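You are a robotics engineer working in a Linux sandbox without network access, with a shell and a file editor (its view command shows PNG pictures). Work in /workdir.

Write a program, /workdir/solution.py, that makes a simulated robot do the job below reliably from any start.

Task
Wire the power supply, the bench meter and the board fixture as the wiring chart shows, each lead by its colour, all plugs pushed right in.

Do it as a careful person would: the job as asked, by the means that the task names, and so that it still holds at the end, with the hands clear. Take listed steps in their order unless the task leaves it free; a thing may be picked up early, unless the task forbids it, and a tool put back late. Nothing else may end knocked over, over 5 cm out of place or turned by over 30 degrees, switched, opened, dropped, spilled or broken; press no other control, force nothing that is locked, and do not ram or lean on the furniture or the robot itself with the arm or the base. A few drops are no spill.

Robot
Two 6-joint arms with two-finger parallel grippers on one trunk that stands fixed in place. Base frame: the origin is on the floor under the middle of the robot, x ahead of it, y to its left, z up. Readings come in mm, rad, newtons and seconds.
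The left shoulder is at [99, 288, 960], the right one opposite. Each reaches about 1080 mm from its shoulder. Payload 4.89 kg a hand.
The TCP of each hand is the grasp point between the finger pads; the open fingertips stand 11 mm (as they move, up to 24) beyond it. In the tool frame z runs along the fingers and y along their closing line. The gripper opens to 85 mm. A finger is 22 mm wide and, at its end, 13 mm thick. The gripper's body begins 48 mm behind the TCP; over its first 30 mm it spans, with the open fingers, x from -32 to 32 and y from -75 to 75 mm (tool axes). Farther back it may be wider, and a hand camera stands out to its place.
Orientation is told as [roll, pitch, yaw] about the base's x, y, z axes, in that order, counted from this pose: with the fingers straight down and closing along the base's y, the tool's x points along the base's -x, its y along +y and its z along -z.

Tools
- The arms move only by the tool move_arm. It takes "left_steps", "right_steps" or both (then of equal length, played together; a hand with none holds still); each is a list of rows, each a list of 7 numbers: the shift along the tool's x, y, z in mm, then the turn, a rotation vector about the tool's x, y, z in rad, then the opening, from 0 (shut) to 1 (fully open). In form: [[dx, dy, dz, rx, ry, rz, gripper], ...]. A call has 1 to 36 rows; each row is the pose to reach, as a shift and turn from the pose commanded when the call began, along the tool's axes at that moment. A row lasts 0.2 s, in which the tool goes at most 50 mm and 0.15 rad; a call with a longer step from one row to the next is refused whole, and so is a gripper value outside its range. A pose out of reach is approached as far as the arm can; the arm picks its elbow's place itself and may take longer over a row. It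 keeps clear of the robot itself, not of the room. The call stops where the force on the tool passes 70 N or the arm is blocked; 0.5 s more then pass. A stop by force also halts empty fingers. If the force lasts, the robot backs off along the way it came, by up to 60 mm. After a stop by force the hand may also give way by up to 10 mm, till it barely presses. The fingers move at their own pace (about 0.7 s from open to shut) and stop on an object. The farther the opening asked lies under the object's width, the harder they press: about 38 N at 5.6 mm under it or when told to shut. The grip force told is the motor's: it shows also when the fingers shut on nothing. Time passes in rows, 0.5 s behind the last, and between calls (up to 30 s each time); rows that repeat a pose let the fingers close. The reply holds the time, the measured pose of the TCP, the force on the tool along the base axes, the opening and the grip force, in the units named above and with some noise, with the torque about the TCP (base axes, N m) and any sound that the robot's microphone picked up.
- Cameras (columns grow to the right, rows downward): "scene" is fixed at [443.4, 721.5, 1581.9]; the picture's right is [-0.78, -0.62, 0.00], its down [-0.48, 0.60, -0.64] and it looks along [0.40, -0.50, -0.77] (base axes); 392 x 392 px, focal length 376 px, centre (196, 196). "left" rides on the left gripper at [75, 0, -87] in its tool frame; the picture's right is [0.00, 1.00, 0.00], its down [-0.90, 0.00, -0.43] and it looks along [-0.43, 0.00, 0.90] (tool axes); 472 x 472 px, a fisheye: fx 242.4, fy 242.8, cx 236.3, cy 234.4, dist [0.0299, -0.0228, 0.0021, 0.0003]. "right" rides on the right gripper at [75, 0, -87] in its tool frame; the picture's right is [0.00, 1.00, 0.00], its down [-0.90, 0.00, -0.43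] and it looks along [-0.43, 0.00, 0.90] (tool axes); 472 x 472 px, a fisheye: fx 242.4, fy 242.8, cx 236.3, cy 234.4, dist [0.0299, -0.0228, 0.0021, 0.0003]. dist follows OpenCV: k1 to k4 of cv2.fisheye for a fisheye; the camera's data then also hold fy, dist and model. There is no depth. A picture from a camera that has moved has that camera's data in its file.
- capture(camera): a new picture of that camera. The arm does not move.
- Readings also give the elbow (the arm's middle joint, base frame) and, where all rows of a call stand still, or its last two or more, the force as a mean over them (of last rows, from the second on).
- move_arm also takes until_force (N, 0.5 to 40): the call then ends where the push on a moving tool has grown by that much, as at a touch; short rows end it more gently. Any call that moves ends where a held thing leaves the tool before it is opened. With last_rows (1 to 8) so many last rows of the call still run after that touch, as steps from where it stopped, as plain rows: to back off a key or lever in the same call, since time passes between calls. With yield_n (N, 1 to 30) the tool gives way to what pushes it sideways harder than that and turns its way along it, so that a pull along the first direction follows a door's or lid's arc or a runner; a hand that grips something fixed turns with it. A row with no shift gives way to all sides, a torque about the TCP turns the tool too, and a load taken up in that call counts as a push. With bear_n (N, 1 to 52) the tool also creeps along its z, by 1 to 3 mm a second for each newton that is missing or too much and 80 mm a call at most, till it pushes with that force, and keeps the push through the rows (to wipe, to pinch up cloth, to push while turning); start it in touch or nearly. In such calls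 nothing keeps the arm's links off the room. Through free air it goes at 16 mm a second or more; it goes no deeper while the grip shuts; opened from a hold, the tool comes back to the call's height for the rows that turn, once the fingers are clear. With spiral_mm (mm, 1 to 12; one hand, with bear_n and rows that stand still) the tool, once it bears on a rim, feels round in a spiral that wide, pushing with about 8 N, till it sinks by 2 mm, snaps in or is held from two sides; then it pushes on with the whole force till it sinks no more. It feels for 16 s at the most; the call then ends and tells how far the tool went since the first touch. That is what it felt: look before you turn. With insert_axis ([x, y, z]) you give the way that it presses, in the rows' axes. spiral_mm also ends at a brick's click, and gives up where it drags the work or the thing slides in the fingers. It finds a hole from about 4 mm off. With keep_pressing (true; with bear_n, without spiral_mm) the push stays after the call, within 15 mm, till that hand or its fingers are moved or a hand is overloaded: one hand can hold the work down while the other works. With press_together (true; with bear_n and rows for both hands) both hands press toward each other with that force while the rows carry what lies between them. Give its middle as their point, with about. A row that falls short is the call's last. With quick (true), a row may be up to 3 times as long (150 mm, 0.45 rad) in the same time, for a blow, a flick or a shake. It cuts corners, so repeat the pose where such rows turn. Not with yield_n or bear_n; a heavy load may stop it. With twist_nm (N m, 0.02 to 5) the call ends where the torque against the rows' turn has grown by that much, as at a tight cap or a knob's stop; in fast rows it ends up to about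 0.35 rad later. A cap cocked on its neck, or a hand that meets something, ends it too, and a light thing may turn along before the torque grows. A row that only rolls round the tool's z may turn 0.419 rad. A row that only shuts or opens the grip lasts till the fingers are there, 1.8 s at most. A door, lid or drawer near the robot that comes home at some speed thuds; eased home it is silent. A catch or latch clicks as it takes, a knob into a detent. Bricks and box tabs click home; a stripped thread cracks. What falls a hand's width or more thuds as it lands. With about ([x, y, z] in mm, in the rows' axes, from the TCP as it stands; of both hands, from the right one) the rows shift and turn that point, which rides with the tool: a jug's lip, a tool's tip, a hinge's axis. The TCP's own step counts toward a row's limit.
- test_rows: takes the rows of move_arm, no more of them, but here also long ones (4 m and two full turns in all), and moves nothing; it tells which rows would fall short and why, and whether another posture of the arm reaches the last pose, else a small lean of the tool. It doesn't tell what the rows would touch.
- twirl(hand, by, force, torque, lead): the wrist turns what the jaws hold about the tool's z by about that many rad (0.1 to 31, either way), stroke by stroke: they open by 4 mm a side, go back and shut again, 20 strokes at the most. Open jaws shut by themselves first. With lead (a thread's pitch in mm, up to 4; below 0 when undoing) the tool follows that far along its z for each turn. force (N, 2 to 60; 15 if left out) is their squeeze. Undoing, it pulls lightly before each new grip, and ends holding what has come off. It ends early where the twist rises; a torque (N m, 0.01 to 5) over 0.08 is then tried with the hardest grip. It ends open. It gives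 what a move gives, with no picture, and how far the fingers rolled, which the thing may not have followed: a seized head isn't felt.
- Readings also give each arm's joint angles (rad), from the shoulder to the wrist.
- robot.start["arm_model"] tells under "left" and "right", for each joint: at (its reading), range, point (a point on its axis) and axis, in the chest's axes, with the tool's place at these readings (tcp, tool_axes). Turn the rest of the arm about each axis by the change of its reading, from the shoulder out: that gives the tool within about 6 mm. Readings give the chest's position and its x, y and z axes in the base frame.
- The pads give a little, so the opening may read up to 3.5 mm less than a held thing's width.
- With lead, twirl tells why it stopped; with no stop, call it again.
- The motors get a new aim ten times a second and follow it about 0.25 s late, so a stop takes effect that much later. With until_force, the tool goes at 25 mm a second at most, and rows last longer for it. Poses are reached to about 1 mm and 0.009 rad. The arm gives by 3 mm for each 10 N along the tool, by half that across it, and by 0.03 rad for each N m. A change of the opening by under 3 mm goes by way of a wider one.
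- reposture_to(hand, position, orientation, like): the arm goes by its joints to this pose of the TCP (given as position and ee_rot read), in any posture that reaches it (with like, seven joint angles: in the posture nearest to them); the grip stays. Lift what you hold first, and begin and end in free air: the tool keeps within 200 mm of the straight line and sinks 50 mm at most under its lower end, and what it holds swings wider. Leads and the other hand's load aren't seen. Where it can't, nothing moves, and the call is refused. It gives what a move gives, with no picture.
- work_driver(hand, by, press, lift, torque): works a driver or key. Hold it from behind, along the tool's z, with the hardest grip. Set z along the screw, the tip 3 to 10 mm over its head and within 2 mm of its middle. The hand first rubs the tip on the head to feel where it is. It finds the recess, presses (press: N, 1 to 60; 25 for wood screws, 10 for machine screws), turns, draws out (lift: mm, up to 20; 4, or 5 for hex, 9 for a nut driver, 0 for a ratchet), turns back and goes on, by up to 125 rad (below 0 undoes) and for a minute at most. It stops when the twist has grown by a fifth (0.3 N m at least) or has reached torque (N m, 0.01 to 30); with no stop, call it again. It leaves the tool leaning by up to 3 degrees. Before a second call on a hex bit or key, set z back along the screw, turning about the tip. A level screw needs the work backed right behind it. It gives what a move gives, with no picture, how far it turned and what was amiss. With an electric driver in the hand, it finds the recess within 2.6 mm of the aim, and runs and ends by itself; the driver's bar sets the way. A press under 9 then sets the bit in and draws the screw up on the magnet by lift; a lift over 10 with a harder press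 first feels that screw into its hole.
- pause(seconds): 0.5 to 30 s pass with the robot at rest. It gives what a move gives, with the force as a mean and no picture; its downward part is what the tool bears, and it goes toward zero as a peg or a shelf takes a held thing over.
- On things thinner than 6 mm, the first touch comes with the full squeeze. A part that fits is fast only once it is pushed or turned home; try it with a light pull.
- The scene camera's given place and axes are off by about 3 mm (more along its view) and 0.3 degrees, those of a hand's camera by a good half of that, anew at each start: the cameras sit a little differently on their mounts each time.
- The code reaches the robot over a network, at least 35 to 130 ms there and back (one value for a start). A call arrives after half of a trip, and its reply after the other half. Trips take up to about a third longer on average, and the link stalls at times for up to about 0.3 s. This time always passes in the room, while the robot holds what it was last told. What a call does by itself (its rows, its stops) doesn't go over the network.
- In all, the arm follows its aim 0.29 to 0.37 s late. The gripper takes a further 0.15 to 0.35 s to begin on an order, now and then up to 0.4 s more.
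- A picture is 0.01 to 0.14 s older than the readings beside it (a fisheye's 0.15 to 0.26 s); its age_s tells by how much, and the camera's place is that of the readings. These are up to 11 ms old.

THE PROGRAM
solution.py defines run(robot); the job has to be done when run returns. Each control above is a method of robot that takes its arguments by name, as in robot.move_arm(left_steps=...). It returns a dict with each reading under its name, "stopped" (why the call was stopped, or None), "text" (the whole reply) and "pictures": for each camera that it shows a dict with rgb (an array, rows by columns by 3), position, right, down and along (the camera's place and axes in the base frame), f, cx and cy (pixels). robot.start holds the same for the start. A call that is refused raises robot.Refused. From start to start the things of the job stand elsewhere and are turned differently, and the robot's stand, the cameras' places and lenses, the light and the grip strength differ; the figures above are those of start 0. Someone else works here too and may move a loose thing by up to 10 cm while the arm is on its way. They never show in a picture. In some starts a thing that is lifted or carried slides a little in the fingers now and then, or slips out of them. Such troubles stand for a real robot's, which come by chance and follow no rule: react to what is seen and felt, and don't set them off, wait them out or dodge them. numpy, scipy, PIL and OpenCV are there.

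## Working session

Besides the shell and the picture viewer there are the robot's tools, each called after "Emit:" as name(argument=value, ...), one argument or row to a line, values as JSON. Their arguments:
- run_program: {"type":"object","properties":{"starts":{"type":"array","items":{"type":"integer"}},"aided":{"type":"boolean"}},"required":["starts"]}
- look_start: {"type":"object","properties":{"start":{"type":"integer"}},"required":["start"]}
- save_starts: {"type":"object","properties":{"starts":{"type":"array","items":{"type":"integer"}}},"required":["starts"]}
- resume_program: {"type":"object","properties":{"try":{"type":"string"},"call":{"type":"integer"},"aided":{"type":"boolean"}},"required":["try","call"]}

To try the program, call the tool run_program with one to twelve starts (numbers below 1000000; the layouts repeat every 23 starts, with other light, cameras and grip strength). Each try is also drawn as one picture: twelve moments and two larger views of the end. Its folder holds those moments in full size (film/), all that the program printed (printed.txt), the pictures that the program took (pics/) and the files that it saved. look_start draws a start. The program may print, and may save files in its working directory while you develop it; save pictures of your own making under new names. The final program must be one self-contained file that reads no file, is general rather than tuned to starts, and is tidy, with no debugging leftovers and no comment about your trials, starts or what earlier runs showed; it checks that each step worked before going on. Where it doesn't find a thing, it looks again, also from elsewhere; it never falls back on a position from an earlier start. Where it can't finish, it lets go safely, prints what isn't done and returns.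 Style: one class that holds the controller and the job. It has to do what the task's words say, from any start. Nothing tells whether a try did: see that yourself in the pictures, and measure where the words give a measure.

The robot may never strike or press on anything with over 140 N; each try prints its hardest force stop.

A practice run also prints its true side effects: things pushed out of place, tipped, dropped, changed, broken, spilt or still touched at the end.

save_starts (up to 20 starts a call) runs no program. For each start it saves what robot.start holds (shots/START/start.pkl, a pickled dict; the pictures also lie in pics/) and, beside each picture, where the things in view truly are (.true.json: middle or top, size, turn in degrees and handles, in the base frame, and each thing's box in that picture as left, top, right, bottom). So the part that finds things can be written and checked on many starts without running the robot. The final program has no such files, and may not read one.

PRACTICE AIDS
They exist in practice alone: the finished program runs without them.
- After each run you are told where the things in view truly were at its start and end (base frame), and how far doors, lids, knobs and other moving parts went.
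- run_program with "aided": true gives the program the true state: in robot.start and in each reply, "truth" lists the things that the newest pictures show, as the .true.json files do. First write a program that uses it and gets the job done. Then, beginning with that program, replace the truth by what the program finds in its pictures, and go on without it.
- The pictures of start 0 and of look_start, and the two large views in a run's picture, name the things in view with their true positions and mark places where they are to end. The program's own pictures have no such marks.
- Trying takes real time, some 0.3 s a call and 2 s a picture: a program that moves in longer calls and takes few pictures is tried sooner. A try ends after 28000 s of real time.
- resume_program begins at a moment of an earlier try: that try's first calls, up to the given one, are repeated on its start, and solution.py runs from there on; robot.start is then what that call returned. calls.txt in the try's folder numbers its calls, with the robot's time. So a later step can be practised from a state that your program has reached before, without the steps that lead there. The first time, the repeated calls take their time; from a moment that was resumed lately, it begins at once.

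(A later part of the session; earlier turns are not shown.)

```bash
cd /workdir; ls runs | tail -40; cmp solution.py dev/final_v3.py && echo same; wc -l solution.py
```

```text
024_start6903
024_start6904
024_start6914
024_start6916
024_start6919
024_start6920
024_start9214
024_start9216
024_start9219
025_start11503
025_start11514
025_start11516
025_start11519
025_start11520
025_start13819
025_start249
025_start6919
026_start23000
026_start23001
026_start23002
026_start23003
026_start23004
026_start23005
026_start23006
026_start23007
026_start23008
026_start23009
026_start23010
026_start23011
027_start23012
027_start23013
027_start23014
027_start23015
027_start23016
027_start23017
027_start23018
027_start23019
027_start23020
027_start23021
027_start23022
same
1074 solution.py
```

```bash
cd /workdir; for d in runs/026_start* runs/027_start*; do echo "== $d"; cat $d/printed.txt | head -20; done; head -30 runs/027_start23016/calls.txt
```

```text
== runs/026_start23000
Done: all six plugs are right in.
== runs/026_start23001
Done: all six plugs are right in.
== runs/026_start23002
Done: all six plugs are right in.
== runs/026_start23003
Done: all six plugs are right in.
== runs/026_start23004
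Done: all six plugs are right in.
== runs/026_start23005
Done: all six plugs are right in.
== runs/026_start23006
Done: all six plugs are right in.
== runs/026_start23007
Done: all six plugs are right in.
== runs/026_start23008
Done: all six plugs are right in.
== runs/026_start23009
Done: all six plugs are right in.
== runs/026_start23010
Done: all six plugs are right in.
== runs/026_start23011
Done: all six plugs are right in.
== runs/027_start23012
Done: all six plugs are right in.
== runs/027_start23013
Done: all six plugs are right in.
== runs/027_start23014
Done: all six plugs are right in.
== runs/027_start23015
Done: all six plugs are right in.
== runs/027_start23016
Done: all six plugs are right in.
== runs/027_start23017
Done: all six plugs are right in.
== runs/027_start23018
Done: all six plugs are right in.
== runs/027_start23019
Done: all six plugs are right in.
== runs/027_start23020
Done: all six plugs are right in.
== runs/027_start23021
Done: all six plugs are right in.
== runs/027_start23022
Done: all six plugs are right in.
1 2.0 s move_arm
2 3.1 s pause
3 3.2 s capture
4 4.6 s pause
5 4.7 s capture
6 6.6 s move_arm
7 7.7 s pause
8 7.8 s capture
9 9.1 s pause
10 9.3 s capture
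11 12.5 s move_arm
12 15.3 s move_arm
13 16.4 s pause
14 16.6 s capture
15 18.7 s move_arm
16 19.8 s pause
17 19.9 s capture
18 22.0 s move_arm
19 23.2 s pause
20 23.3 s capture
21 25.8 s move_arm
22 26.9 s pause
23 27.0 s capture
24 31.4 s move_arm
25 32.5 s pause
26 32.6 s capture
27 34.0 s pause
28 34.1 s capture
29 37.2 s move_arm
30 39.5 s move_arm
```

```bash
cd /workdir; cat > /tmp/comp.py <<'E'
import re,glob,sys
for d in sorted(glob.glob('runs/026_start*')+glob.glob('runs/027_start*')):
    L=[l.split() for l in open(d+'/calls.txt') if l.strip()]
    s=''.join({'move_arm':'m','capture':'C','pause':''}.get(l[3],'?'+l[3][0]) if len(l)>3 else '' for l in L)
    s=re.sub('m+',lambda m:str(len(m.group())),s).replace('CC',' S')
    print(d[-5:],len(L),L[-1][1],s)
E
python3 /tmp/comp.py; ls runs/027_start23016 runs/027_start23016/pics | head -120
```

```text
23000 291 553.9 1 S1 S2C1C1C1C1 S2C13 S2C13 S2C13C3 S2C13C3 S2C13 S2C13C3 S2C13C3 S2C13 S2C13C3 S2C13C3C1C1C1C7C1C1C1
23001 264 472.8 1 S1 S2C1C1C1C1 S2C14 S2C13C3 S2C13C3 S2C13 S2C13C3 S2C13C3 S2C13 S2C14C3 S2C13C3C1C1C2C1C1C1
23002 295 552.9 1 S1 S2C1C1C1C1 S2C14 S2C14 S2C13C3 S2C13C3 S2C13 S2C13C3 S2C13C3 S2C13 S2C13C3 S2C13C7C4C1C2C1C1C1C1
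23003 286 525.3 1 S1 S2C1C1C1C1 S2C14 S2C14 S2C13C3 S2C14C3 S2C13 S2C13C3 S2C13C3 S2C13 S2C14C3 S2C13C3C1C1C1C1C1C1
23004 305 565.6 1 S1 S2C1C1C1C1 S2C13 S2C14 S2C14C3 S2C13C3 S2C14 S2C13C3 S2C13C3 S2C13 S2C13C7C3 S2C13C4C1C2C1C1C1C7C1
23005 282 501.7 1 S1 S2C1C1C1C1 S2C13 S2C13C3 S2C14C3 S2C13 S2C11 S2C13C3 S2C13C3 S2C13 S2C13C3 S2C13C3C1C2C1C1C1C1
23006 305 580.0 1 S1 S2C1C1C1C1 S2C13 S2C13 S2C14C3 S2C14C3 S2C13 S2C13C3 S2C13C3 S2C12 S2C13 S2C13C3 S2C13C3C1C2C1C1C1C1
23007 264 492.0 1 S1 S2C1C1C1C1 S2C14 S2C13C3 S2C13C3 S2C14 S2C13C3 S2C13C3 S2C13 S2C13C3 S2C13C3C1C1C2C1C1C1
23008 286 543.6 1 S1 S2C1C1C1C1 S2C13 S2C13 S2C14C3 S2C13C3 S2C13 S2C13C3 S2C13C3 S2C13 S2C14C3 S2C13C4C2C1C1C1C1C1
23009 263 486.6 1 S1 S2C1C1C1C1 S2C13 S2C13C3 S2C14C3 S2C13 S2C13C3 S2C13C3 S2C13 S2C13C3 S2C13C3C1C1C2C1C1C1
23010 262 493.1 1 S1 S2C1C1C1C1 S2C13 S2C13C3 S2C13C3 S2C13 S2C13C3 S2C13C3 S2C13 S2C13C3 S2C13C3C1C1C2C1C1C1
23011 274 507.7 1 S1 S2C1C1C1C1 S2C14 S2C13C3 S2C13C3 S2C14 S2C13C3 S2C13C3 S2C13 S2C13C3 S2C13C4C1C2C7C1C1C1C1
23012 265 512.5 1 S1 S2C1C1C1C1 S2C14 S2C13C3 S2C13C3 S2C13 S2C13C3 S2C13C3 S2C13 S2C14C3 S2C13C4C2C1C1C1C1C1
23013 272 497.3 1 S1 S2C1C1C1C1 S2C13 S2C13C3 S2C13C3 S2C14 S2C13C3 S2C13C3 S2C13 S2C13C3 S2C13C3C1C7C2C1C1C1C1
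23014 309 612.2 1 S1 S2C1C1C1C1 S2C14 S2C14 S2C14 S2C13C3 S2C14C3 S2C13 S2C13C3 S2C13C3 S2C13 S2C13C3 S2C13C4C1C2C1C1C1C1
23015 285 539.6 1 S1 S2C1C1C1C1 S2C14 S2C13 S2C13C3 S2C13C3 S2C13 S2C13C3 S2C13C3 S2C13 S2C13C3 S2C13C4C2C1C1C1C1C1
23016 400 771.7 1 S1 S2C1C1C1C1 S2C14 S2C14 S2C13 S2C13C3 S2C13C3 S2C13 S2C17C6 S2C13C3 S2C14C3 S2C13 S2C12 S2C9 S2C13 S2C14C3 S2C13C4C2C1C1C1C1C1
23017 283 548.8 1 S1 S2C1C1C1C1 S2C13 S2C13 S2C13C3 S2C13C3 S2C13 S2C13C3 S2C13C3 S2C13 S2C13C3 S2C13C3C1C1C2C1C1C1
23018 266 499.7 1 S1 S2C1C1C1C1 S2C13 S2C14C3 S2C14C3 S2C13 S2C13C3 S2C13C3 S2C13 S2C14C3 S2C13C4C1C2C1C1C1C1
23019 307 585.5 1 S1 S2C1C1C1C1 S2C14 S2C13 S2C14C3 S2C14C3 S2C13 S2C13C3 S2C13C3 S2C13 S2C13 S2C13C3 S2C13C3C1C1C2C1C1C1
23020 327 626.1 1 S1 S2C1C1C1C1 S2C13 S2C14 S2C13 S2C13C3 S2C13C3 S2C13 S2C13C3 S2C13C3 S2C13 S2C13 S2C13C3 S2C13C4C2C1C1C1C1C1
23021 265 486.8 1 S1 S2C1C1C1C1 S2C13 S2C14C3 S2C13C3 S2C14 S2C13C3 S2C13C3 S2C13 S2C13C3 S2C13C4C1C2C1C1C1C1
23022 265 486.0 1 S1 S2C1C1C1C1 S2C14 S2C14C3 S2C13C3 S2C13 S2C13C3 S2C13C3 S2C13 S2C13C3 S2C13C4C1C2C1C1C1C1
runs/027_start23016:
calls.txt
film
film.png
pics
printed.txt
solution.py

runs/027_start23016/pics:
000_left.json
000_left.png
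000_right.json
000_right.png
000_scene.json
000_scene.png
003_left.json
003_left.png
005_right.json
005_right.png
009_left.json
009_left.png
011_right.json
011_right.png
016_left.json
016_left.png
020_left.json
020_left.png
023_left.json
023_left.png
027_left.json
027_left.png
031_left.json
031_left.png
033_right.json
033_right.png
038_right.json
038_right.png
060_left.json
060_left.png
062_right.json
062_right.png
067_left.json
067_left.png
089_left.json
089_left.png
091_right.json
091_right.png
096_left.json
096_left.png
114_left.json
114_left.png
116_right.json
116_right.png
121_left.json
121_left.png
139_left.json
139_left.png
144_left.json
144_left.png
147_right.json
147_right.png
151_left.json
151_left.png
169_left.json
169_left.png
174_left.json
174_left.png
176_right.json
176_right.png
181_right.json
181_right.png
197_left.json
197_left.png
199_right.json
199_right.png
204_left.json
204_left.png
226_left.json
226_left.png
235_left.json
235_left.png
237_right.json
237_right.png
241_left.json
241_left.png
258_left.json
258_left.png
263_left.json
263_left.png
265_right.json
265_right.png
269_left.json
269_left.png
287_left.json
287_left.png
292_left.json
292_left.png
294_right.json
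294_right.png
298_left.json
298_left.png
315_left.json
315_left.png
317_right.json
317_right.png
321_left.json
321_left.png
336_left.json
336_left.png
338_right.json
338_right.png
342_left.json
342_left.png
354_left.json
354_left.png
356_right.json
356_right.png
360_left.json
360_left.png
376_left.json
```

```bash
cd /workdir; cat solution.py | sed -n 560,1074p
```

```text
        place = find_camera_place(views)
        if place is not None:
            self.camera_place[hand] = place
        return place is not None

    def find_instruments(self):
        """Finds the instruments roughly, and where the cameras sit on the hands."""
        views = {hand: [] for hand in HANDS}
        ranges = {}
        for forward, aside, up, lean in ((630, 70, 60, 0.0), (600, 70, 60, 0.3), (620, 190, 20, 0.3),
                                         (620, -50, 20, 0.3), (660, 130, -10, 0.1), (660, 10, -10, 0.1),
                                         (560, 300, 20, 0.4), (560, -160, 20, 0.4)):
            self.move_hands({hand: (self.shoulder[hand] * [1, 0, 1] + [forward, aside + 220 * SIDE[hand], up],
                                    tool_axes(0, lean)) for hand in HANDS})
            for hand in HANDS:
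                view = self.look(hand)
                views[hand].append(view)
                for name, panel in find_panels(view).items():
                    if distance(panel.place, view.origin) < ranges.get(name, np.inf):
                        ranges[name], self.panels[name] = distance(panel.place, view.origin), panel
            if lean and in_a_row(self.panels) and all(self.calibrate(hand, views[hand]) for hand in HANDS):
                break
        return in_a_row(self.panels)

    def measure_panel(self, name):
        """Finds an instrument's sockets exactly, from close by."""
        for back, up, aside in ((70, 75, 0), (60, 90, 20), (90, 110, -20), (100, 70, 0)):
            panel = self.panels[name]
            place = panel.place - back * ahead(panel.yaw) + up * UP + aside * leftward(panel.yaw)
            axes = tool_axes(panel.yaw, np.radians(25))
            hand = "left" if self.reaches("left", place, axes) else "right"
            self.make_room(hand)
            self.move(hand, place, axes)
            view = self.look(hand)
            exact = fit_panel(view, find_panels(view).get(name, panel))
            if exact and distance(exact.place, panel.place) < 60:
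                self.panels[name] = exact
                return True
        return False

    def find_wiring(self):
        for forward, up, aside, lean in ((0, 220, 0, 62), (20, 240, 70, 65), (20, 240, -70, 65), (-80, 260, 0, 55)):
            place = self.middle + forward * ahead(self.yaw) + up * UP + aside * leftward(self.yaw)
            hand = "left" if place[1] > 0 else "right"
            self.make_room(hand)
            self.move(hand, place, tool_axes(self.yaw, np.radians(lean)))
            self.wiring = read_chart(self.look(hand), self.middle + 265 * ahead(self.yaw) + 150 * UP, self.yaw)
            if self.wiring:
                return True
        return False

    def survey(self):
        if not self.find_instruments():
            return False
        if not all(self.measure_panel(name) for name in sorted(PANELS, key=lambda n: self.panels[n].place[1])):
            return False
        self.middle = np.mean([panel.place for panel in self.panels.values()], axis=0)
        self.yaw = np.mean([panel.yaw for panel in self.panels.values()])
        self.bench = self.middle[2] - SOCKET_HEIGHT
        return self.find_wiring()

    def spot(self, depth, aside, height=PLUG_HALF_WIDTH):
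        """The place that far before the instruments, to the left of their middle and over the bench."""
        return self.middle - depth * ahead(self.yaw) + aside * leftward(self.yaw) + (height - SOCKET_HEIGHT) * UP

    def depth(self, place):
        return (self.middle - place) @ ahead(self.yaw)

    def aside(self, place):
        return (place - self.middle) @ leftward(self.yaw)

    def seat(self, socket):
        """The place of a plug that is right in this socket."""
        place = socket_place(self.panels[socket[0]], socket[1])
        return self.spot(self.depth(place) + PLUG_HALF_LENGTH, self.aside(place), SOCKET_HEIGHT)

    def open_sockets(self, colour):
        return sorted((socket for socket in self.wiring[colour] if socket not in self.filled),
                      key=lambda socket: self.aside(self.seat(socket)))

    def plan_of(self, view, middle, half_size):
        return make_plan(view, np.array([*middle[:2], self.bench + PLUG_HALF_WIDTH]), half_size, self.panels.values())

    def loose_plugs(self, plan, colour):
        """The plugs of this colour in the plan, without those that stick in sockets."""
        sights = [self.seat(socket) - plan.eye for socket in self.wiring[colour] if socket in self.filled]
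        images = [plan.eye + sight * (plan.corner[2] - plan.eye[2]) / sight[2] for sight in sights]
        return [plug for plug in find_plugs(plan, colour) if all(distance(plug.place, at) > 25 for at in images)]

    def misses_at(self, plug):
        return sum(miss.colour == plug.colour and distance(miss.place, plug.place) < 20 for miss in self.misses)

    def scan(self):
        """Finds the loose plugs and the cables, looking from further places while a plug is missing."""
        def trust(plug):
            return plug.score - 0.1 * self.misses_at(plug)

        wanted = self.unwired()
        plugs = []
        for depth, aside in ((80, 200), (170, 150), (60, 370), (170, 330)):
            self.move_hands({hand: (self.spot(depth, aside * SIDE[hand], 250), tool_axes(self.yaw, 0.05))
                             for hand in HANDS})
            plans = []
            for hand in HANDS:
                view = self.look(hand)
                plans.append(self.plan_of(view, view.origin + [40, 40 * SIDE[hand], 0], (230, 320)))
            if not plugs:
                self.cables = {colour: np.vstack([plan.points[colour] for plan in plans]) for colour in LEADS}
                self.crossings = set().union(*map(find_crossings, plans))
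            plugs = distinct(plugs + [plug for plan in plans for colour in wanted
                                      for plug in self.loose_plugs(plan, colour)])
            for colour in LEADS:
                likely = [plug for plug in plugs if plug.colour == colour and trust(plug) > 0.5]
                self.loose[colour] = sorted(likely, key=trust, reverse=True)[:len(self.open_sockets(colour))]
            if sum(trust(plug) > 0.6 for plug in self.loose[wanted[0]]) == len(self.open_sockets(wanted[0])):
                return

    # ------------------------------------------------------------ planning

    def other_end(self, plug):
        """The place of the other plug of this one's lead, or None."""
        ends = [self.seat(socket) for socket in self.wiring[plug.colour] if socket in self.filled]
        ends += [other.place for other in self.loose[plug.colour] if other is not plug]
        return ends[0] if ends else None

    def left_of_lead(self, colour):
        """The way from a lead's right end to its left one. Ends that changed sides would twist it into a loop."""
        return leftward(self.yaw) + sum(leftward(plug.yaw) for plug in self.loose[colour]) / 2

    def arch_distance(self, places, colours):
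        """How far plugs at these places lie outside the arches that these leads make once they are wired."""
        distances = np.full(np.shape(places)[:-1], np.inf)
        for colour in colours:
            right, left = sorted(self.aside(self.seat(socket)) for socket in self.wiring[colour])
            reach = 65 + (CABLE_LENGTH - (left - right)) / 2
            beside = np.abs(self.aside(places) - (left + right) / 2) - (left - right) / 2
            distances = np.minimum(distances, np.maximum(beside, self.depth(places) - reach))
        return distances

    def free_spots(self, plug, aim):
        """Places to lay the plug down, the best first: near aim, and clear of cables now and later."""
        spots = np.array([self.spot(depth, aside) for depth in range(105, 211, 15) for aside in range(-440, 441, 10)])
        costs = np.linalg.norm(spots - aim, axis=1)
        earlier = self.order[:self.order.index(plug.colour)]
        costs += 5 * np.maximum(45 - self.arch_distance(spots, earlier), 0)
        cables = [points for colour, points in self.cables.items() if colour != plug.colour]
        end = self.other_end(plug)
        if end is not None:
            own = self.cables[plug.colour]
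            cables.append(own[np.linalg.norm(own - end, axis=1) < np.linalg.norm(own - plug.place, axis=1)])
            if len(self.open_sockets(plug.colour)) == 1:
                costs += 8 * np.maximum(np.linalg.norm(spots - end, axis=1) - self.SPAN, 0)
            on_left = (plug.place - end) @ self.left_of_lead(plug.colour) > 0
            costs += 150 * ((self.aside(spots) > self.aside(end)) != on_left)
        room, _ = KDTree(np.vstack(cables)).query(spots[:, None] + np.outer([-25, 0, 15], ahead(self.yaw)))
        costs += 8 * np.maximum(38 - room.min(1), 0)
        return spots[costs.argsort()]

    def untangling_moves(self):
        """Moves that take a lead back off one that it lies across. Moving the lower one would hook them together."""
        covered = [lower for _, lower in self.crossings]
        for upper, lower in sorted(self.crossings, key=lambda pair: (pair[0] in covered, pair)):
            asides = {colour: np.array([self.aside(plug.place) for plug in self.loose[colour]])
                      for colour in (upper, lower)}
            if not self.filled and len(asides[upper]) == len(asides[lower]) == 2:
                side = np.sign(asides[upper].sum() - asides[lower].sum())
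                plug = self.loose[upper][np.argmin(side * asides[upper])]
                edge = np.max(side * asides[lower])
                if side * self.aside(plug.place) < edge + 30:
                    yield plug, self.spot(self.depth(plug.place), side * (edge + 70))

    def clearing_moves(self):
        """Moves that take a plug out of the place where an earlier lead is to hang."""
        unwired = self.unwired()
        for index, colour in enumerate(unwired):
            plugs = sorted(self.loose[colour], key=lambda plug: -abs(self.aside(plug.place)))
            for plug in plugs:
                if self.arch_distance(plug.place, unwired[:index]) < 28:
                    yield plug, self.spot(self.depth(plug.place), np.copysign(290, self.aside(plugs[0].place)))

    def wiring_move(self, colour):
        """The next move of this lead. One that lies far from its sockets is walked there, plug by plug."""
        plugs = sorted(self.loose[colour], key=lambda plug: plug.place @ self.left_of_lead(colour))
        sockets = self.open_sockets(colour)
        if len(plugs) == 1:
            socket = min(sockets, key=lambda socket: distance(self.seat(socket), plugs[0].place))
            return plugs[0], self.seat(socket), socket

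        moves = [(plug, self.seat(socket), socket) for plug, socket in zip(plugs, sockets)]
        trailing, leading = sorted(moves, key=lambda move: distance(move[1], self.other_end(move[0])))
        if self.depth(trailing[0].place) > self.MOST_DEPTH and not self.misses_at(trailing[0]):
            return trailing[0], self.spot(150, self.aside(trailing[0].place)), None
        if distance(leading[1], trailing[0].place) < self.SPAN:
            return leading
        side = np.sign(self.aside(leading[1]) - self.aside(trailing[1]))
        halt = self.free_spots(leading[0], self.spot(180, self.aside(trailing[1]) + 45 * side))[0]
        if side * (self.aside(halt) - self.aside(leading[0].place)) > 60:
            return leading[0], halt, None
        return trailing

    def next_move(self):
        """The plug to take next, where it is to go, and the socket there if it is to be plugged in; or None."""
        for plug, aim in itertools.chain(self.untangling_moves(), self.clearing_moves()):
            if self.cleared.count(plug.colour) < 4:
                self.cleared.append(plug.colour)
                return plug, aim, None
        return next((self.wiring_move(colour) for colour in self.unwired() if self.loose[colour]), None)

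    def new_hold(self, hand, lean):
        """A grip from above on a lying plug. Its offset is the plug's place in the tool frame."""
        tips = UP * (1.5 + FINGER_HALF_WIDTH * np.sin(lean) - PLUG_HALF_WIDTH) - 2 * ahead(0)
        offset = np.array([0, 0, FINGER_REACH]) - tool_axes(0, lean).T @ tips
        return SimpleNamespace(hand=hand, lean=lean, offset=offset, entry=0, on_cable=False, backward=False)

    def hand_pose(self, hold, place, yaw):
        """The pose of the hand that puts what it holds at this place and yaw."""
        axes = tool_axes(yaw, hold.lean)
        return place - axes @ hold.offset, axes

    def can_hold(self, hold, place, yaw):
        return self.reaches(hold.hand, *self.hand_pose(hold, place, yaw))

    def hand_for(self, stations):
        """The hand that can hold a plug at the first of these (place, yaw), and at the others if either can."""
        def merit(hand):
            holds = [self.new_hold(hand, lean) for lean in self.LEANS]
            reached = [[self.can_hold(hold, *station) for station in stations] for hold in holds]
            return max(reached), reached[0], -distance(stations[0][0], self.shoulder[hand])

        return max(HANDS, key=merit)

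    def obstacles(self):
        """Points on the instruments' cases, and on and under the plugs that stick in them."""
        case = itertools.product(np.linspace(0, CASE_DEPTH, 13), np.linspace(-1, 1, 23) * CASE_HALF_WIDTH,
                                 np.linspace(0, CASE_HEIGHT, 8) - SOCKET_HEIGHT)
        plug = itertools.product(range(-34, 15, 6), (-6, 6), (-35, -20, -6, 6))
        axes = np.array([ahead(self.yaw), leftward(self.yaw), UP])
        case, plug = np.array(list(case)) @ axes, np.array(list(plug)) @ axes
        return np.vstack([panel.place + case for panel in self.panels.values()]
                         + [self.seat(socket) + plug for socket in self.filled])

    def fits(self, obstacles, place, axes):
        """Whether the hand, open for a plug, and its camera keep off the obstacles in this pose."""
        points = (obstacles - place) @ axes
        x, y, z = points.T
        depth, width = (np.interp(FINGER_REACH - z, HAND_PROFILE[:, 0], HAND_PROFILE[:, k]) for k in (1, 2))
        at_hand = (np.abs(x) < depth + 3) & (np.abs(y) < self.APPROACH_GAP / 2 + width + 3)
        return not np.any(at_hand | (np.linalg.norm(points - CAMERA_PLACE, axis=1) < CAMERA_RADIUS))

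    def choose_hold(self, hand, plug, plan, aim):
        """The best way to take the plug, or None.

        Where a cable lies in the way, the fingers come down before or behind the plug and slide along it, which
        pushes that cable off. A plug that points the wrong way is gripped backward, to be turned. Where the plug
        itself can't be gripped, it is towed by its own cable.
        """
        penalty = 45 * self.misses_at(plug)
        ways = [(plug.place, plug.yaw, entry, False, False, 0.6 * abs(entry + 2) + penalty)
                for entry in (0, -12, 12, -24, 24, -36, 36, -48)]
        ways += [(plug.place, plug.yaw + np.pi, 0, False, True, 50 + penalty)]
        ways += [(point.place, point.yaw + turn + backward * np.pi, 0, True, backward,
                  80 + 2 * index + 20 * abs(turn) + 20 * backward)
                 for index, point in enumerate(trace_cable(plan, plug)) if index
                 for turn in (0, -0.6, 0.6) for backward in (False, True)]
        obstacles = self.obstacles()
        best, least = None, np.inf
        for (place, yaw, entry, on_cable, backward, cost), lean in itertools.product(ways, self.LEANS):
            hold = self.new_hold(hand, lean)
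            vars(hold).update(place=place, yaw=wrapped(yaw), entry=entry, on_cable=on_cable, backward=backward)
            most_yaw = 0.7 * self.MOST_YAW if on_cable or backward else self.MOST_YAW
            landing = place + entry * ahead(yaw)
            cost += 50 * lean + 30 * (not self.can_hold(hold, aim, self.yaw))
            cost += clutter_at(plan, plug.colour, landing - 2 * ahead(yaw), yaw, self.APPROACH_GAP)
            if cost < least and abs(wrapped(yaw - self.yaw)) < most_yaw and all(
                    self.can_hold(hold, at, yaw) and self.fits(obstacles, *self.hand_pose(hold, at, yaw))
                    for at in (landing, place)):
                best, least = hold, cost
        return best

    # ------------------------------------------------------------ handling

    def look_at_plug(self, hand, plug):
        """Finds the plug anew from straight above. Gives it with the plan round it, or None."""
        hold = self.new_hold(hand, self.LEANS[0])
        for _ in range(3):
            yaw = self.yaw + np.clip(wrapped(plug.yaw - self.yaw), -1.2, 1.2)
            over = [plug.place + forward * ahead(yaw) + 105 * UP for forward in (65, 35, 5, -25)]
            place = next((at for at in over if self.can_hold(hold, at, yaw)), over[-1])
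            self.move(hand, *self.hand_pose(hold, place, yaw))
            plan = self.plan_of(self.look(hand), plug.place, (160, 160))
            found = [other for other in self.loose_plugs(plan, plug.colour) if other.score > 0.45]
            nearest = min(found, key=lambda other: distance(other.place, plug.place) - 60 * other.score, default=None)
            if nearest is None or distance(nearest.place, plug.place) > 40:
                return None
            if distance(nearest.place, plug.place) < 15:
                return nearest, plan
            plug = nearest
        return None

    def holding(self, hold):
        gap = self.state[f"{hold.hand}_finger_gap"]
        return self.EMPTY_GAP < gap < 6 if hold.on_cable else abs(gap - 2 * PLUG_HALF_WIDTH) < 1.3

    def pick(self, hold):
        hand = hold.hand
        place, axes = self.hand_pose(hold, hold.place, hold.yaw)
        landing = place + hold.entry * ahead(hold.yaw)
        self.move(hand, landing + 90 * UP, axes)
        self.move(hand, landing + 45 * UP, axes)
        if not self.move(hand, landing + 6 * UP, axes, 5, until_force=6):
            return False
        if not self.move(hand, landing, axes, 2, until_force=5):
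            lift = np.clip((self.pose(hand)[0] - landing)[2], 0, 4) + 0.5
            place = place + lift * UP
            hold.offset -= axes.T @ UP * lift
        if hold.entry:
            self.move(hand, place, axes, 4, until_force=7)
        self.grip(hand, 0)
        return self.holding(hold)

    def lead_through(self, hold, stops, pace=15.0):
        """Takes what the hand holds through these (place, yaw). False where it snags or slips out."""
        return all(self.move(hold.hand, *self.hand_pose(hold, *stop), pace, until_force=6) and self.holding(hold)
                   for stop in stops)

    def lift(self, hold):
        """Draws the plug out from under what may lie on its pin, and lifts it clear of the instruments."""
        start = hold.place + 3 * UP
        if hold.entry <= 0 and not hold.on_cable and not hold.backward:
            start = start + (hold.entry - 15) * ahead(hold.yaw)
        depths = sorted({self.depth(start), max(self.depth(start), self.LANE)})
        places = [start] + [self.spot(depth, self.aside(start), self.CARRY_HEIGHT) for depth in depths]
        return self.lead_through(hold, [(place, hold.yaw) for place in places])

    def carry(self, hold, place, yaw):
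        """Takes the lifted plug to over this place, or to the lane before it."""
        over = self.spot(max(self.depth(place), self.LANE), self.aside(place), self.CARRY_HEIGHT)
        return self.lead_through(hold, [(over, yaw)])

    def lay_aside(self, hold, plug, aim):
        """Carries the plug to over a free spot near aim, pointing at the instruments as far as the wrist allows."""
        yaw = self.yaw + hold.backward * np.copysign(self.MOST_YAW, hold.yaw - self.yaw)
        self.carry(hold, max(self.free_spots(plug, aim), key=lambda spot: self.can_hold(hold, spot, yaw)), yaw)

    def let_go(self):
        """Lowers what the working hand still holds till it lies on the bench, opens, and rises."""
        hold, self.hold = self.hold, None
        if not hold:
            return
        place, axes = self.pose(hold.hand)
        drop = (place + axes @ hold.offset)[2] - self.bench - PLUG_HALF_WIDTH - 1
        if self.gap[hold.hand] == 0:
            if drop > 1 and self.state[f"{hold.hand}_finger_gap"] > self.EMPTY_GAP:
                self.move(hold.hand, place - drop * UP, axes, 5, until_force=4)
            self.grip(hold.hand, self.APPROACH_GAP)
            place, _ = self.pose(hold.hand)
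        place = place + 40 * UP - 5 * axes[:, 2]
        self.move(hold.hand, place, axes, 15)
        self.move(hold.hand, self.spot(self.depth(place) + 15, self.aside(place), self.TRAVEL_HEIGHT), axes)

    def push(self, hold, socket):
        """Feels for the hole and presses the plug in. True once it has snapped in or its pin is well in the hole."""
        axis = self.pose(hold.hand)[1].T @ ahead(self.yaw)
        spiral = 9 if socket in self.tried else 5
        self.tried.add(socket)
        self.hold_still(hold.hand, 3, bear_n=self.PUSH, spiral_mm=spiral, insert_axis=axis.tolist())
        place, axes = self.pose(hold.hand)
        short = self.depth(place + axes @ hold.offset) - self.depth(self.seat(socket))
        return "snap" in self.state["text"] or (self.holding(hold) and -2 < short < PIN_LENGTH - 6)

    def insert(self, hold, socket):
        """Puts the plug into the socket. Where that fails, it is drawn back, to be laid down and gripped anew."""
        def before(gap):
            return self.seat(socket) - (PIN_LENGTH + gap) * ahead(self.yaw), self.yaw

        if self.lead_through(hold, [before(25)], 8):
            self.lead_through(hold, [before(5)], 4)
            if self.holding(hold) and self.push(hold, socket):
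                return True
            self.move(hold.hand, *self.hand_pose(hold, *before(25)), 5)
        self.lead_through(hold, [before(self.LANE - PIN_LENGTH - PLUG_HALF_LENGTH)])
        return False

    def stickout(self, hold, socket, colour):
        """Looks at the socket, twice if need be: how far its plug stands out, or None."""
        seat = self.seat(socket)
        for up in (60, 80):
            self.move(hold.hand, *self.hand_pose(hold, seat + up * UP, self.yaw))
            out = plug_stickout(make_plan(self.look(hold.hand), seat, (80, 60)), colour, seat, self.yaw)
            if out is not None:
                return out
        return None

    def secure(self, hold, socket, colour):
        """Sees whether the socket's plug is right in, and presses it home where it stands out."""
        seat = self.seat(socket)
        out = self.stickout(hold, socket, colour)
        for limit in (self.MOST_STICKOUT - 1, self.MOST_STICKOUT, self.MOST_STICKOUT, self.MOST_STICKOUT):
            if out is None or out < limit:
                break
            place, axes = self.hand_pose(hold, seat - out * ahead(self.yaw), self.yaw)
            self.move(hold.hand, place + 30 * UP, axes)
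            arrived = self.move(hold.hand, place, axes, 5, until_force=6)
            empty = self.grip(hold.hand, 0) < self.EMPTY_GAP and arrived
            if self.holding(hold):
                self.move(hold.hand, *self.hand_pose(hold, seat + 5 * ahead(self.yaw), self.yaw), 1,
                          until_force=self.PUSH)
            self.grip(hold.hand, self.APPROACH_GAP)
            self.move(hold.hand, place + 60 * UP, axes)
            out = None if empty else self.stickout(hold, socket, colour)
        if out is None:
            self.filled.pop(socket, None)
        else:
            self.filled[socket] = out

    # ------------------------------------------------------------ the job

    def take(self, plug, aim):
        """Grips the plug with the hand that suits its way to aim. Gives the hold, or None."""
        yaw = self.yaw + np.clip(wrapped(plug.yaw - self.yaw), -self.MOST_YAW, self.MOST_YAW)
        hand = self.hand_for([(plug.place, yaw), (aim, self.yaw)])
        self.gap[hand] = self.APPROACH_GAP
        self.make_room(hand)
        sighting = self.look_at_plug(hand, plug)
        self.hold = sighting and self.choose_hold(hand, *sighting, aim)
        if self.hold and self.pick(self.hold):
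            return self.hold
        self.misses.append(plug)
        return None

    def move_plug(self, plug, aim, socket):
        """Takes the plug to its socket. Without one, or where that fails, lays it on a free spot."""
        hold = self.take(plug, aim)
        if not hold:
            return
        if not self.lift(hold):
            self.misses.append(plug)
            return
        if hold.on_cable:
            pull = np.copysign(70, self.aside(hold.place) - self.aside(plug.place))
            aim = self.spot(200, self.aside(hold.place) + pull)
        elif hold.backward:
            aim = self.spot(170, self.aside(hold.place))
        elif socket:
            if not self.can_hold(hold, aim, self.yaw):
                aim = self.spot(170, self.aside(aim))
            elif not self.carry(hold, aim, self.yaw):
                aim = plug.place
            elif self.insert(hold, socket):
                self.grip(hold.hand, self.APPROACH_GAP)
                self.secure(hold, socket, plug.colour)
                return
            elif self.holding(hold):
                aim = self.spot(170, self.aside(aim))
            else:  # a plug that has left the fingers may have stayed in the socket
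                self.let_go()
                self.secure(hold, socket, plug.colour)
                return
        if self.holding(hold):
            self.lay_aside(hold, plug, aim)

    def check_all(self):
        """Looks at every socket again, as a later lead may have pulled on an earlier one."""
        sockets = {socket: colour for colour in LEADS for socket in self.wiring[colour]}
        for socket in sorted(sockets, key=lambda socket: self.aside(self.seat(socket))):
            seat = self.seat(socket)
            hand = self.hand_for([(seat, self.yaw)])
            self.gap[hand] = self.APPROACH_GAP
            self.make_room(hand)
            holds = [self.new_hold(hand, lean) for lean in self.LEANS]
            self.secure(max(holds, key=lambda hold: self.can_hold(hold, seat, self.yaw)), socket, sockets[socket])

    def unwired(self):
        return [colour for colour in self.order if self.open_sockets(colour)]

    def wire(self):
        """Wires the leads, the one with the widest and flattest arch first."""
        self.order = sorted(LEADS, key=lambda colour: -distance(*map(self.seat, self.wiring[colour])))
        fruitless = 0
        for _ in range(self.MOST_MOVES):
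            self.scan()
            move = self.next_move()
            if move:
                self.move_plug(*move)
                self.let_go()
            else:
                fruitless += 1
                self.misses.clear()
            if not move or not self.unwired():
                self.check_all()
            if not self.unwired() or fruitless == 3:
                return

    def report(self):
        if not self.wiring:
            print("Not done: the instruments or the wiring chart were not found.")
            return
        missing = [f"the {colour} plug is not right in socket {index + 1} of the {name}"
                   for colour in LEADS for name, index in self.wiring[colour]
                   if self.filled.get((name, index), np.inf) >= self.MOST_STICKOUT]
        print("Not done: " + "; ".join(missing) + "." if missing else "Done: all six plugs are right in.")

    def run(self):
        try:
            if self.survey():
                self.wire()
        except self.robot.Refused as refusal:
            print("The robot refused a move:", refusal)
            self.let_go()
        self.move_hands({hand: self.rest_pose(hand) for hand in HANDS})
        self.report()


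def run(robot):
    Wirer(robot).run()
```

```bash
cd /workdir; cat dev/mont.py; P=runs/027_start23016/pics; python3 dev/mont.py /tmp/m1.png 4 0.8 - $P/197_left.png $P/204_left.png $P/226_left.png $P/235_left.png $P/315_left.png $P/321_left.png $P/336_left.png $P/342_left.png $P/354_left.png $P/360_left.png $P/376_left.png; ls $P | tail -30; ls runs/026_start23005/pics/*.png | xargs -n1 basename | tr '\n' ' '; echo; ls runs/026_start23006/pics/*.png | xargs -n1 basename | tr '\n' ' '
```

```text
import sys,cv2,numpy as np,glob
# usage: mont.py out cols scale crop(x0,y0,x1,y1|-) files...
out,cols,k,crop=sys.argv[1],int(sys.argv[2]),float(sys.argv[3]),sys.argv[4]
ims=[]
for f in sys.argv[5:]:
    im=cv2.imread(f)
    if crop!='-':
        x0,y0,x1,y1=map(int,crop.split(',')); im=im[y0:y1,x0:x1]
    im=cv2.resize(im,None,fx=k,fy=k,interpolation=cv2.INTER_CUBIC if k>=1 else cv2.INTER_AREA)
    cv2.putText(im,'/'.join(f.split('/')[-2:])[-26:],(3,12),0,.4,(255,0,255),1); ims.append(im)
H=max(i.shape[0] for i in ims);W=max(i.shape[1] for i in ims)
ims=[cv2.copyMakeBorder(i,0,H-i.shape[0],0,W-i.shape[1],0) for i in ims]
while len(ims)%cols: ims.append(ims[0]*0)
cv2.imwrite(out,np.vstack([np.hstack(ims[r:r+cols]) for r in range(0,len(ims),cols)]))
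360_left.json
360_left.png
376_left.json
376_left.png
378_right.json
378_right.png
382_left.json
382_left.png
399_left.json
399_left.png
405_left.json
405_left.png
407_right.json
407_right.png
411_left.json
411_left.png
427_left.json
427_left.png
433_right.json
433_right.png
437_left.json
437_left.png
440_left.json
440_left.png
444_left.json
444_left.png
447_left.json
447_left.png
450_left.json
450_left.png
000_left.png 000_right.png 000_scene.png 003_left.png 005_right.png 009_left.png 011_right.png 016_left.png 020_left.png 023_left.png 027_left.png 031_left.png 033_right.png 038_left.png 057_left.png 059_right.png 064_left.png 083_left.png 089_left.png 092_right.png 097_right.png 117_right.png 122_left.png 125_right.png 129_right.png 148_left.png 150_right.png 154_left.png 169_left.png 171_right.png 176_left.png 194_left.png 199_left.png 201_right.png 206_left.png 222_left.png 228_left.png 230_right.png 234_left.png 251_left.png 253_right.png 258_left.png 274_left.png 279_left.png 282_right.png 286_right.png 302_right.png 307_right.png 310_right.png 315_left.png 318_left.png 321_left.png 324_left.png 
000_left.png 000_right.png 000_scene.png 003_left.png 005_right.png 009_left.png 011_right.png 016_left.png 020_left.png 023_left.png 027_left.png 031_left.png 033_right.png 038_right.png 059_left.png 061_right.png 066_left.png 086_left.png 088_right.png 093_left.png 113_left.png 119_left.png 121_right.png 126_left.png 145_left.png 151_left.png 153_right.png 157_right.png 174_left.png 177_right.png 181_left.png 198_left.png 204_left.png 206_right.png 211_left.png 227_left.png 233_left.png 235_right.png 239_left.png 254_left.png 256_right.png 261_left.png 277_left.png 279_right.png 283_left.png 300_left.png 305_left.png 307_right.png 312_right.png 328_right.png 333_right.png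 336_right.png 340_left.png 343_left.png 346_left.png 350_left.png 
```

View /workdir/runs/027_start23016/film.png

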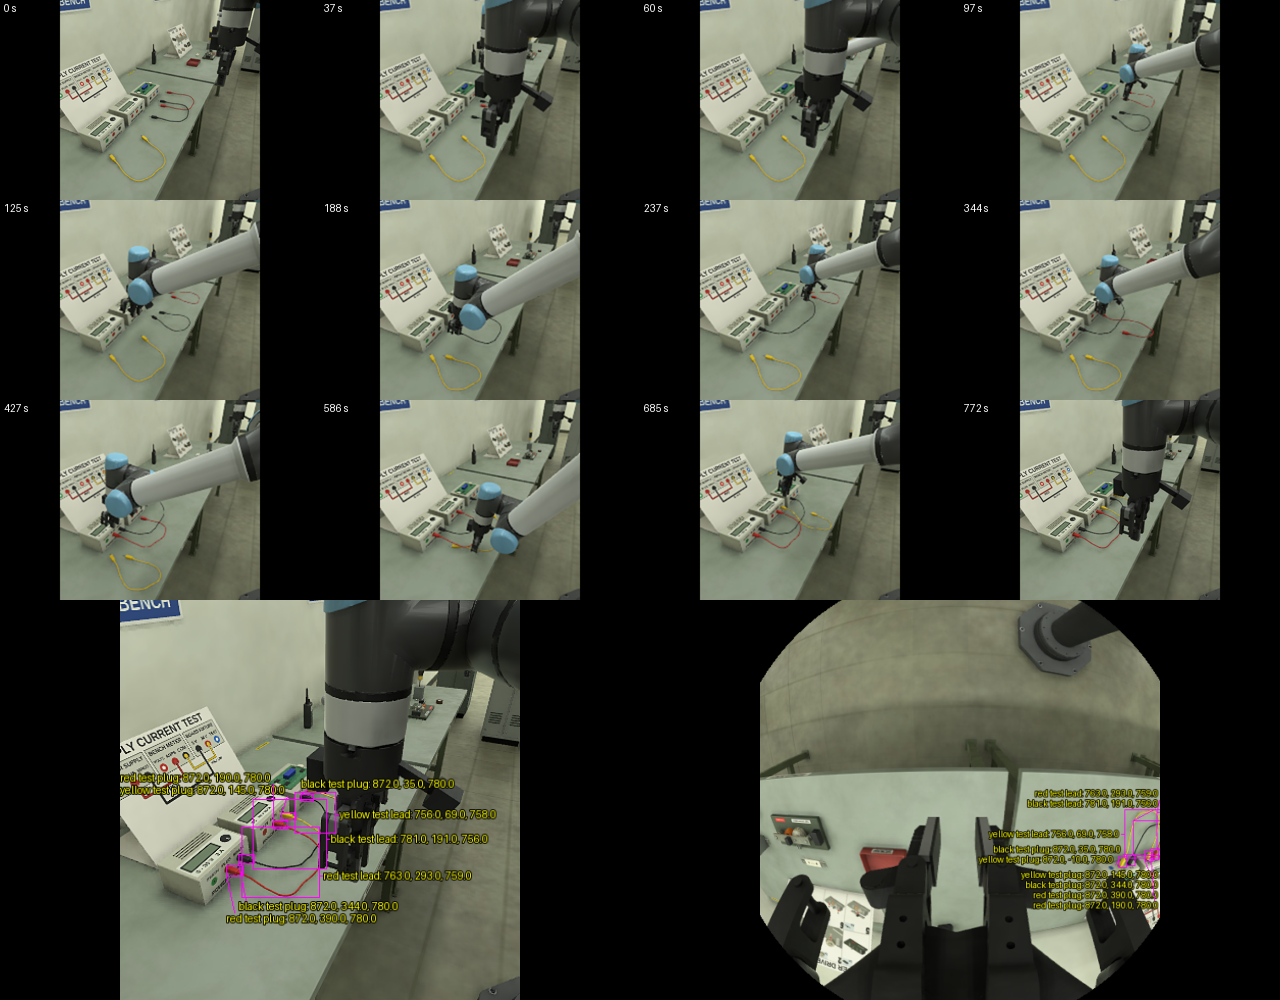

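View /tmp/m1.png

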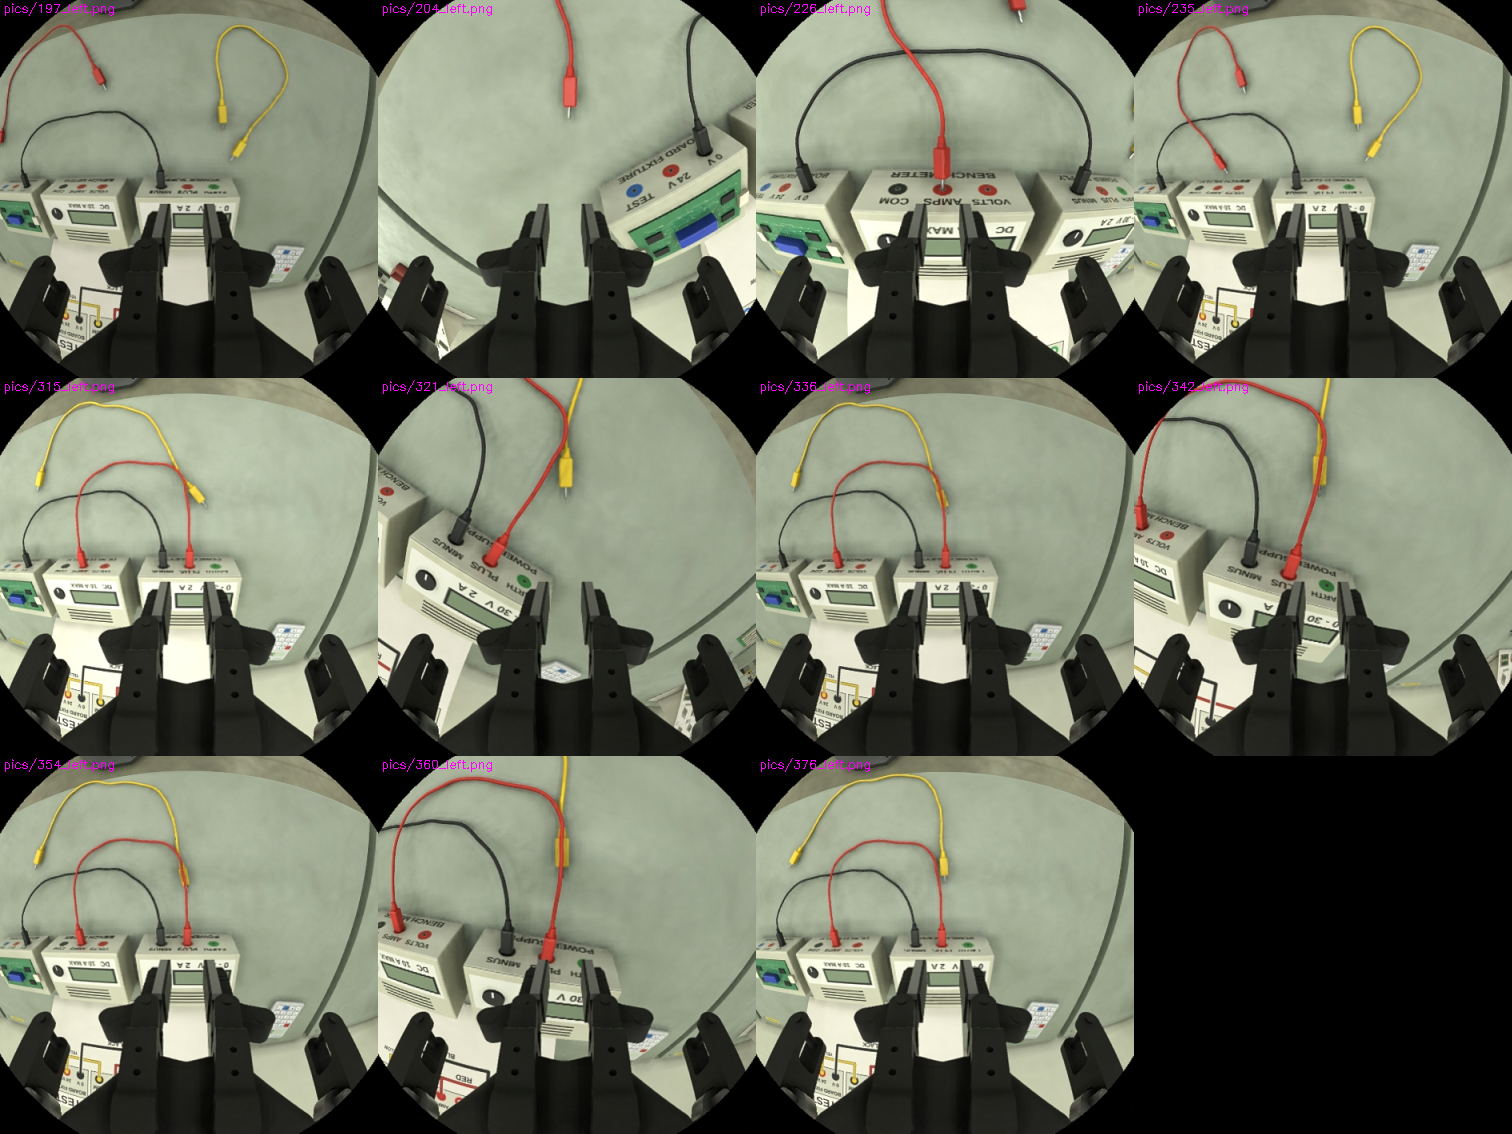

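```bash
cd /workdir; sed -n 178,212p runs/027_start23016/calls.txt; echo ...; sed -n 278,335p runs/027_start23016/calls.txt; A=runs/026_start23005/pics; B=runs/026_start23006/pics; python3 dev/mont.py /tmp/m2.png 4 0.8 - $A/148_left.png $A/154_left.png $A/169_left.png $A/176_left.png $B/233_left.png $B/239_left.png $B/254_left.png $B/261_left.png
```

```text
178 338.9 s move_arm
179 341.7 s move_arm
180 343.5 s move_arm
181 357.4 s move_arm
182 359.6 s move_arm
183 362.3 s move_arm
184 363.9 s move_arm
185 365.3 s move_arm
186 366.5 s move_arm
187 368.8 s move_arm
188 369.9 s pause
189 370.1 s capture
190 371.1 s move_arm
191 373.1 s move_arm
192 374.9 s move_arm
193 376.5 s move_arm
194 377.7 s move_arm
195 382.6 s move_arm
196 383.8 s pause
197 383.9 s capture
198 385.2 s pause
199 385.3 s capture
200 389.9 s move_arm
201 391.7 s move_arm
202 392.8 s pause
203 392.9 s capture
204 394.3 s move_arm
205 395.5 s move_arm
206 397.9 s move_arm
207 399.5 s move_arm
208 401.1 s move_arm
209 402.5 s move_arm
210 405.2 s move_arm
211 413.1 s move_arm
212 416.0 s move_arm
...
278 546.4 s move_arm
279 547.6 s move_arm
280 550.0 s move_arm
281 551.4 s move_arm
282 554.2 s move_arm
283 555.8 s move_arm
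284 556.8 s move_arm
285 559.4 s move_arm
286 561.0 s move_arm
287 562.4 s move_arm
288 563.4 s move_arm
289 567.4 s move_arm
290 568.5 s pause
291 568.7 s capture
292 570.1 s pause
293 570.2 s capture
294 574.7 s move_arm
295 576.3 s move_arm
296 577.4 s pause
297 577.5 s capture
298 579.3 s move_arm
299 580.5 s move_arm
300 582.9 s move_arm
301 584.5 s move_arm
302 586.1 s move_arm
303 587.9 s move_arm
304 589.3 s move_arm
305 590.5 s move_arm
306 594.7 s move_arm
307 595.8 s pause
308 595.9 s capture
309 597.2 s pause
310 597.3 s capture
311 601.8 s move_arm
312 603.4 s move_arm
313 604.5 s pause
314 604.6 s capture
315 606.3 s move_arm
316 607.5 s move_arm
317 610.0 s move_arm
318 611.8 s move_arm
319 613.4 s move_arm
320 614.5 s move_arm
321 617.1 s move_arm
322 619.2 s move_arm
323 622.0 s move_arm
324 623.6 s move_arm
325 625.0 s move_arm
326 626.2 s move_arm
327 630.3 s move_arm
328 631.4 s pause
329 631.5 s capture
330 632.9 s pause
331 633.0 s capture
332 637.4 s move_arm
333 638.9 s move_arm
334 640.0 s pause
335 640.1 s capture
```

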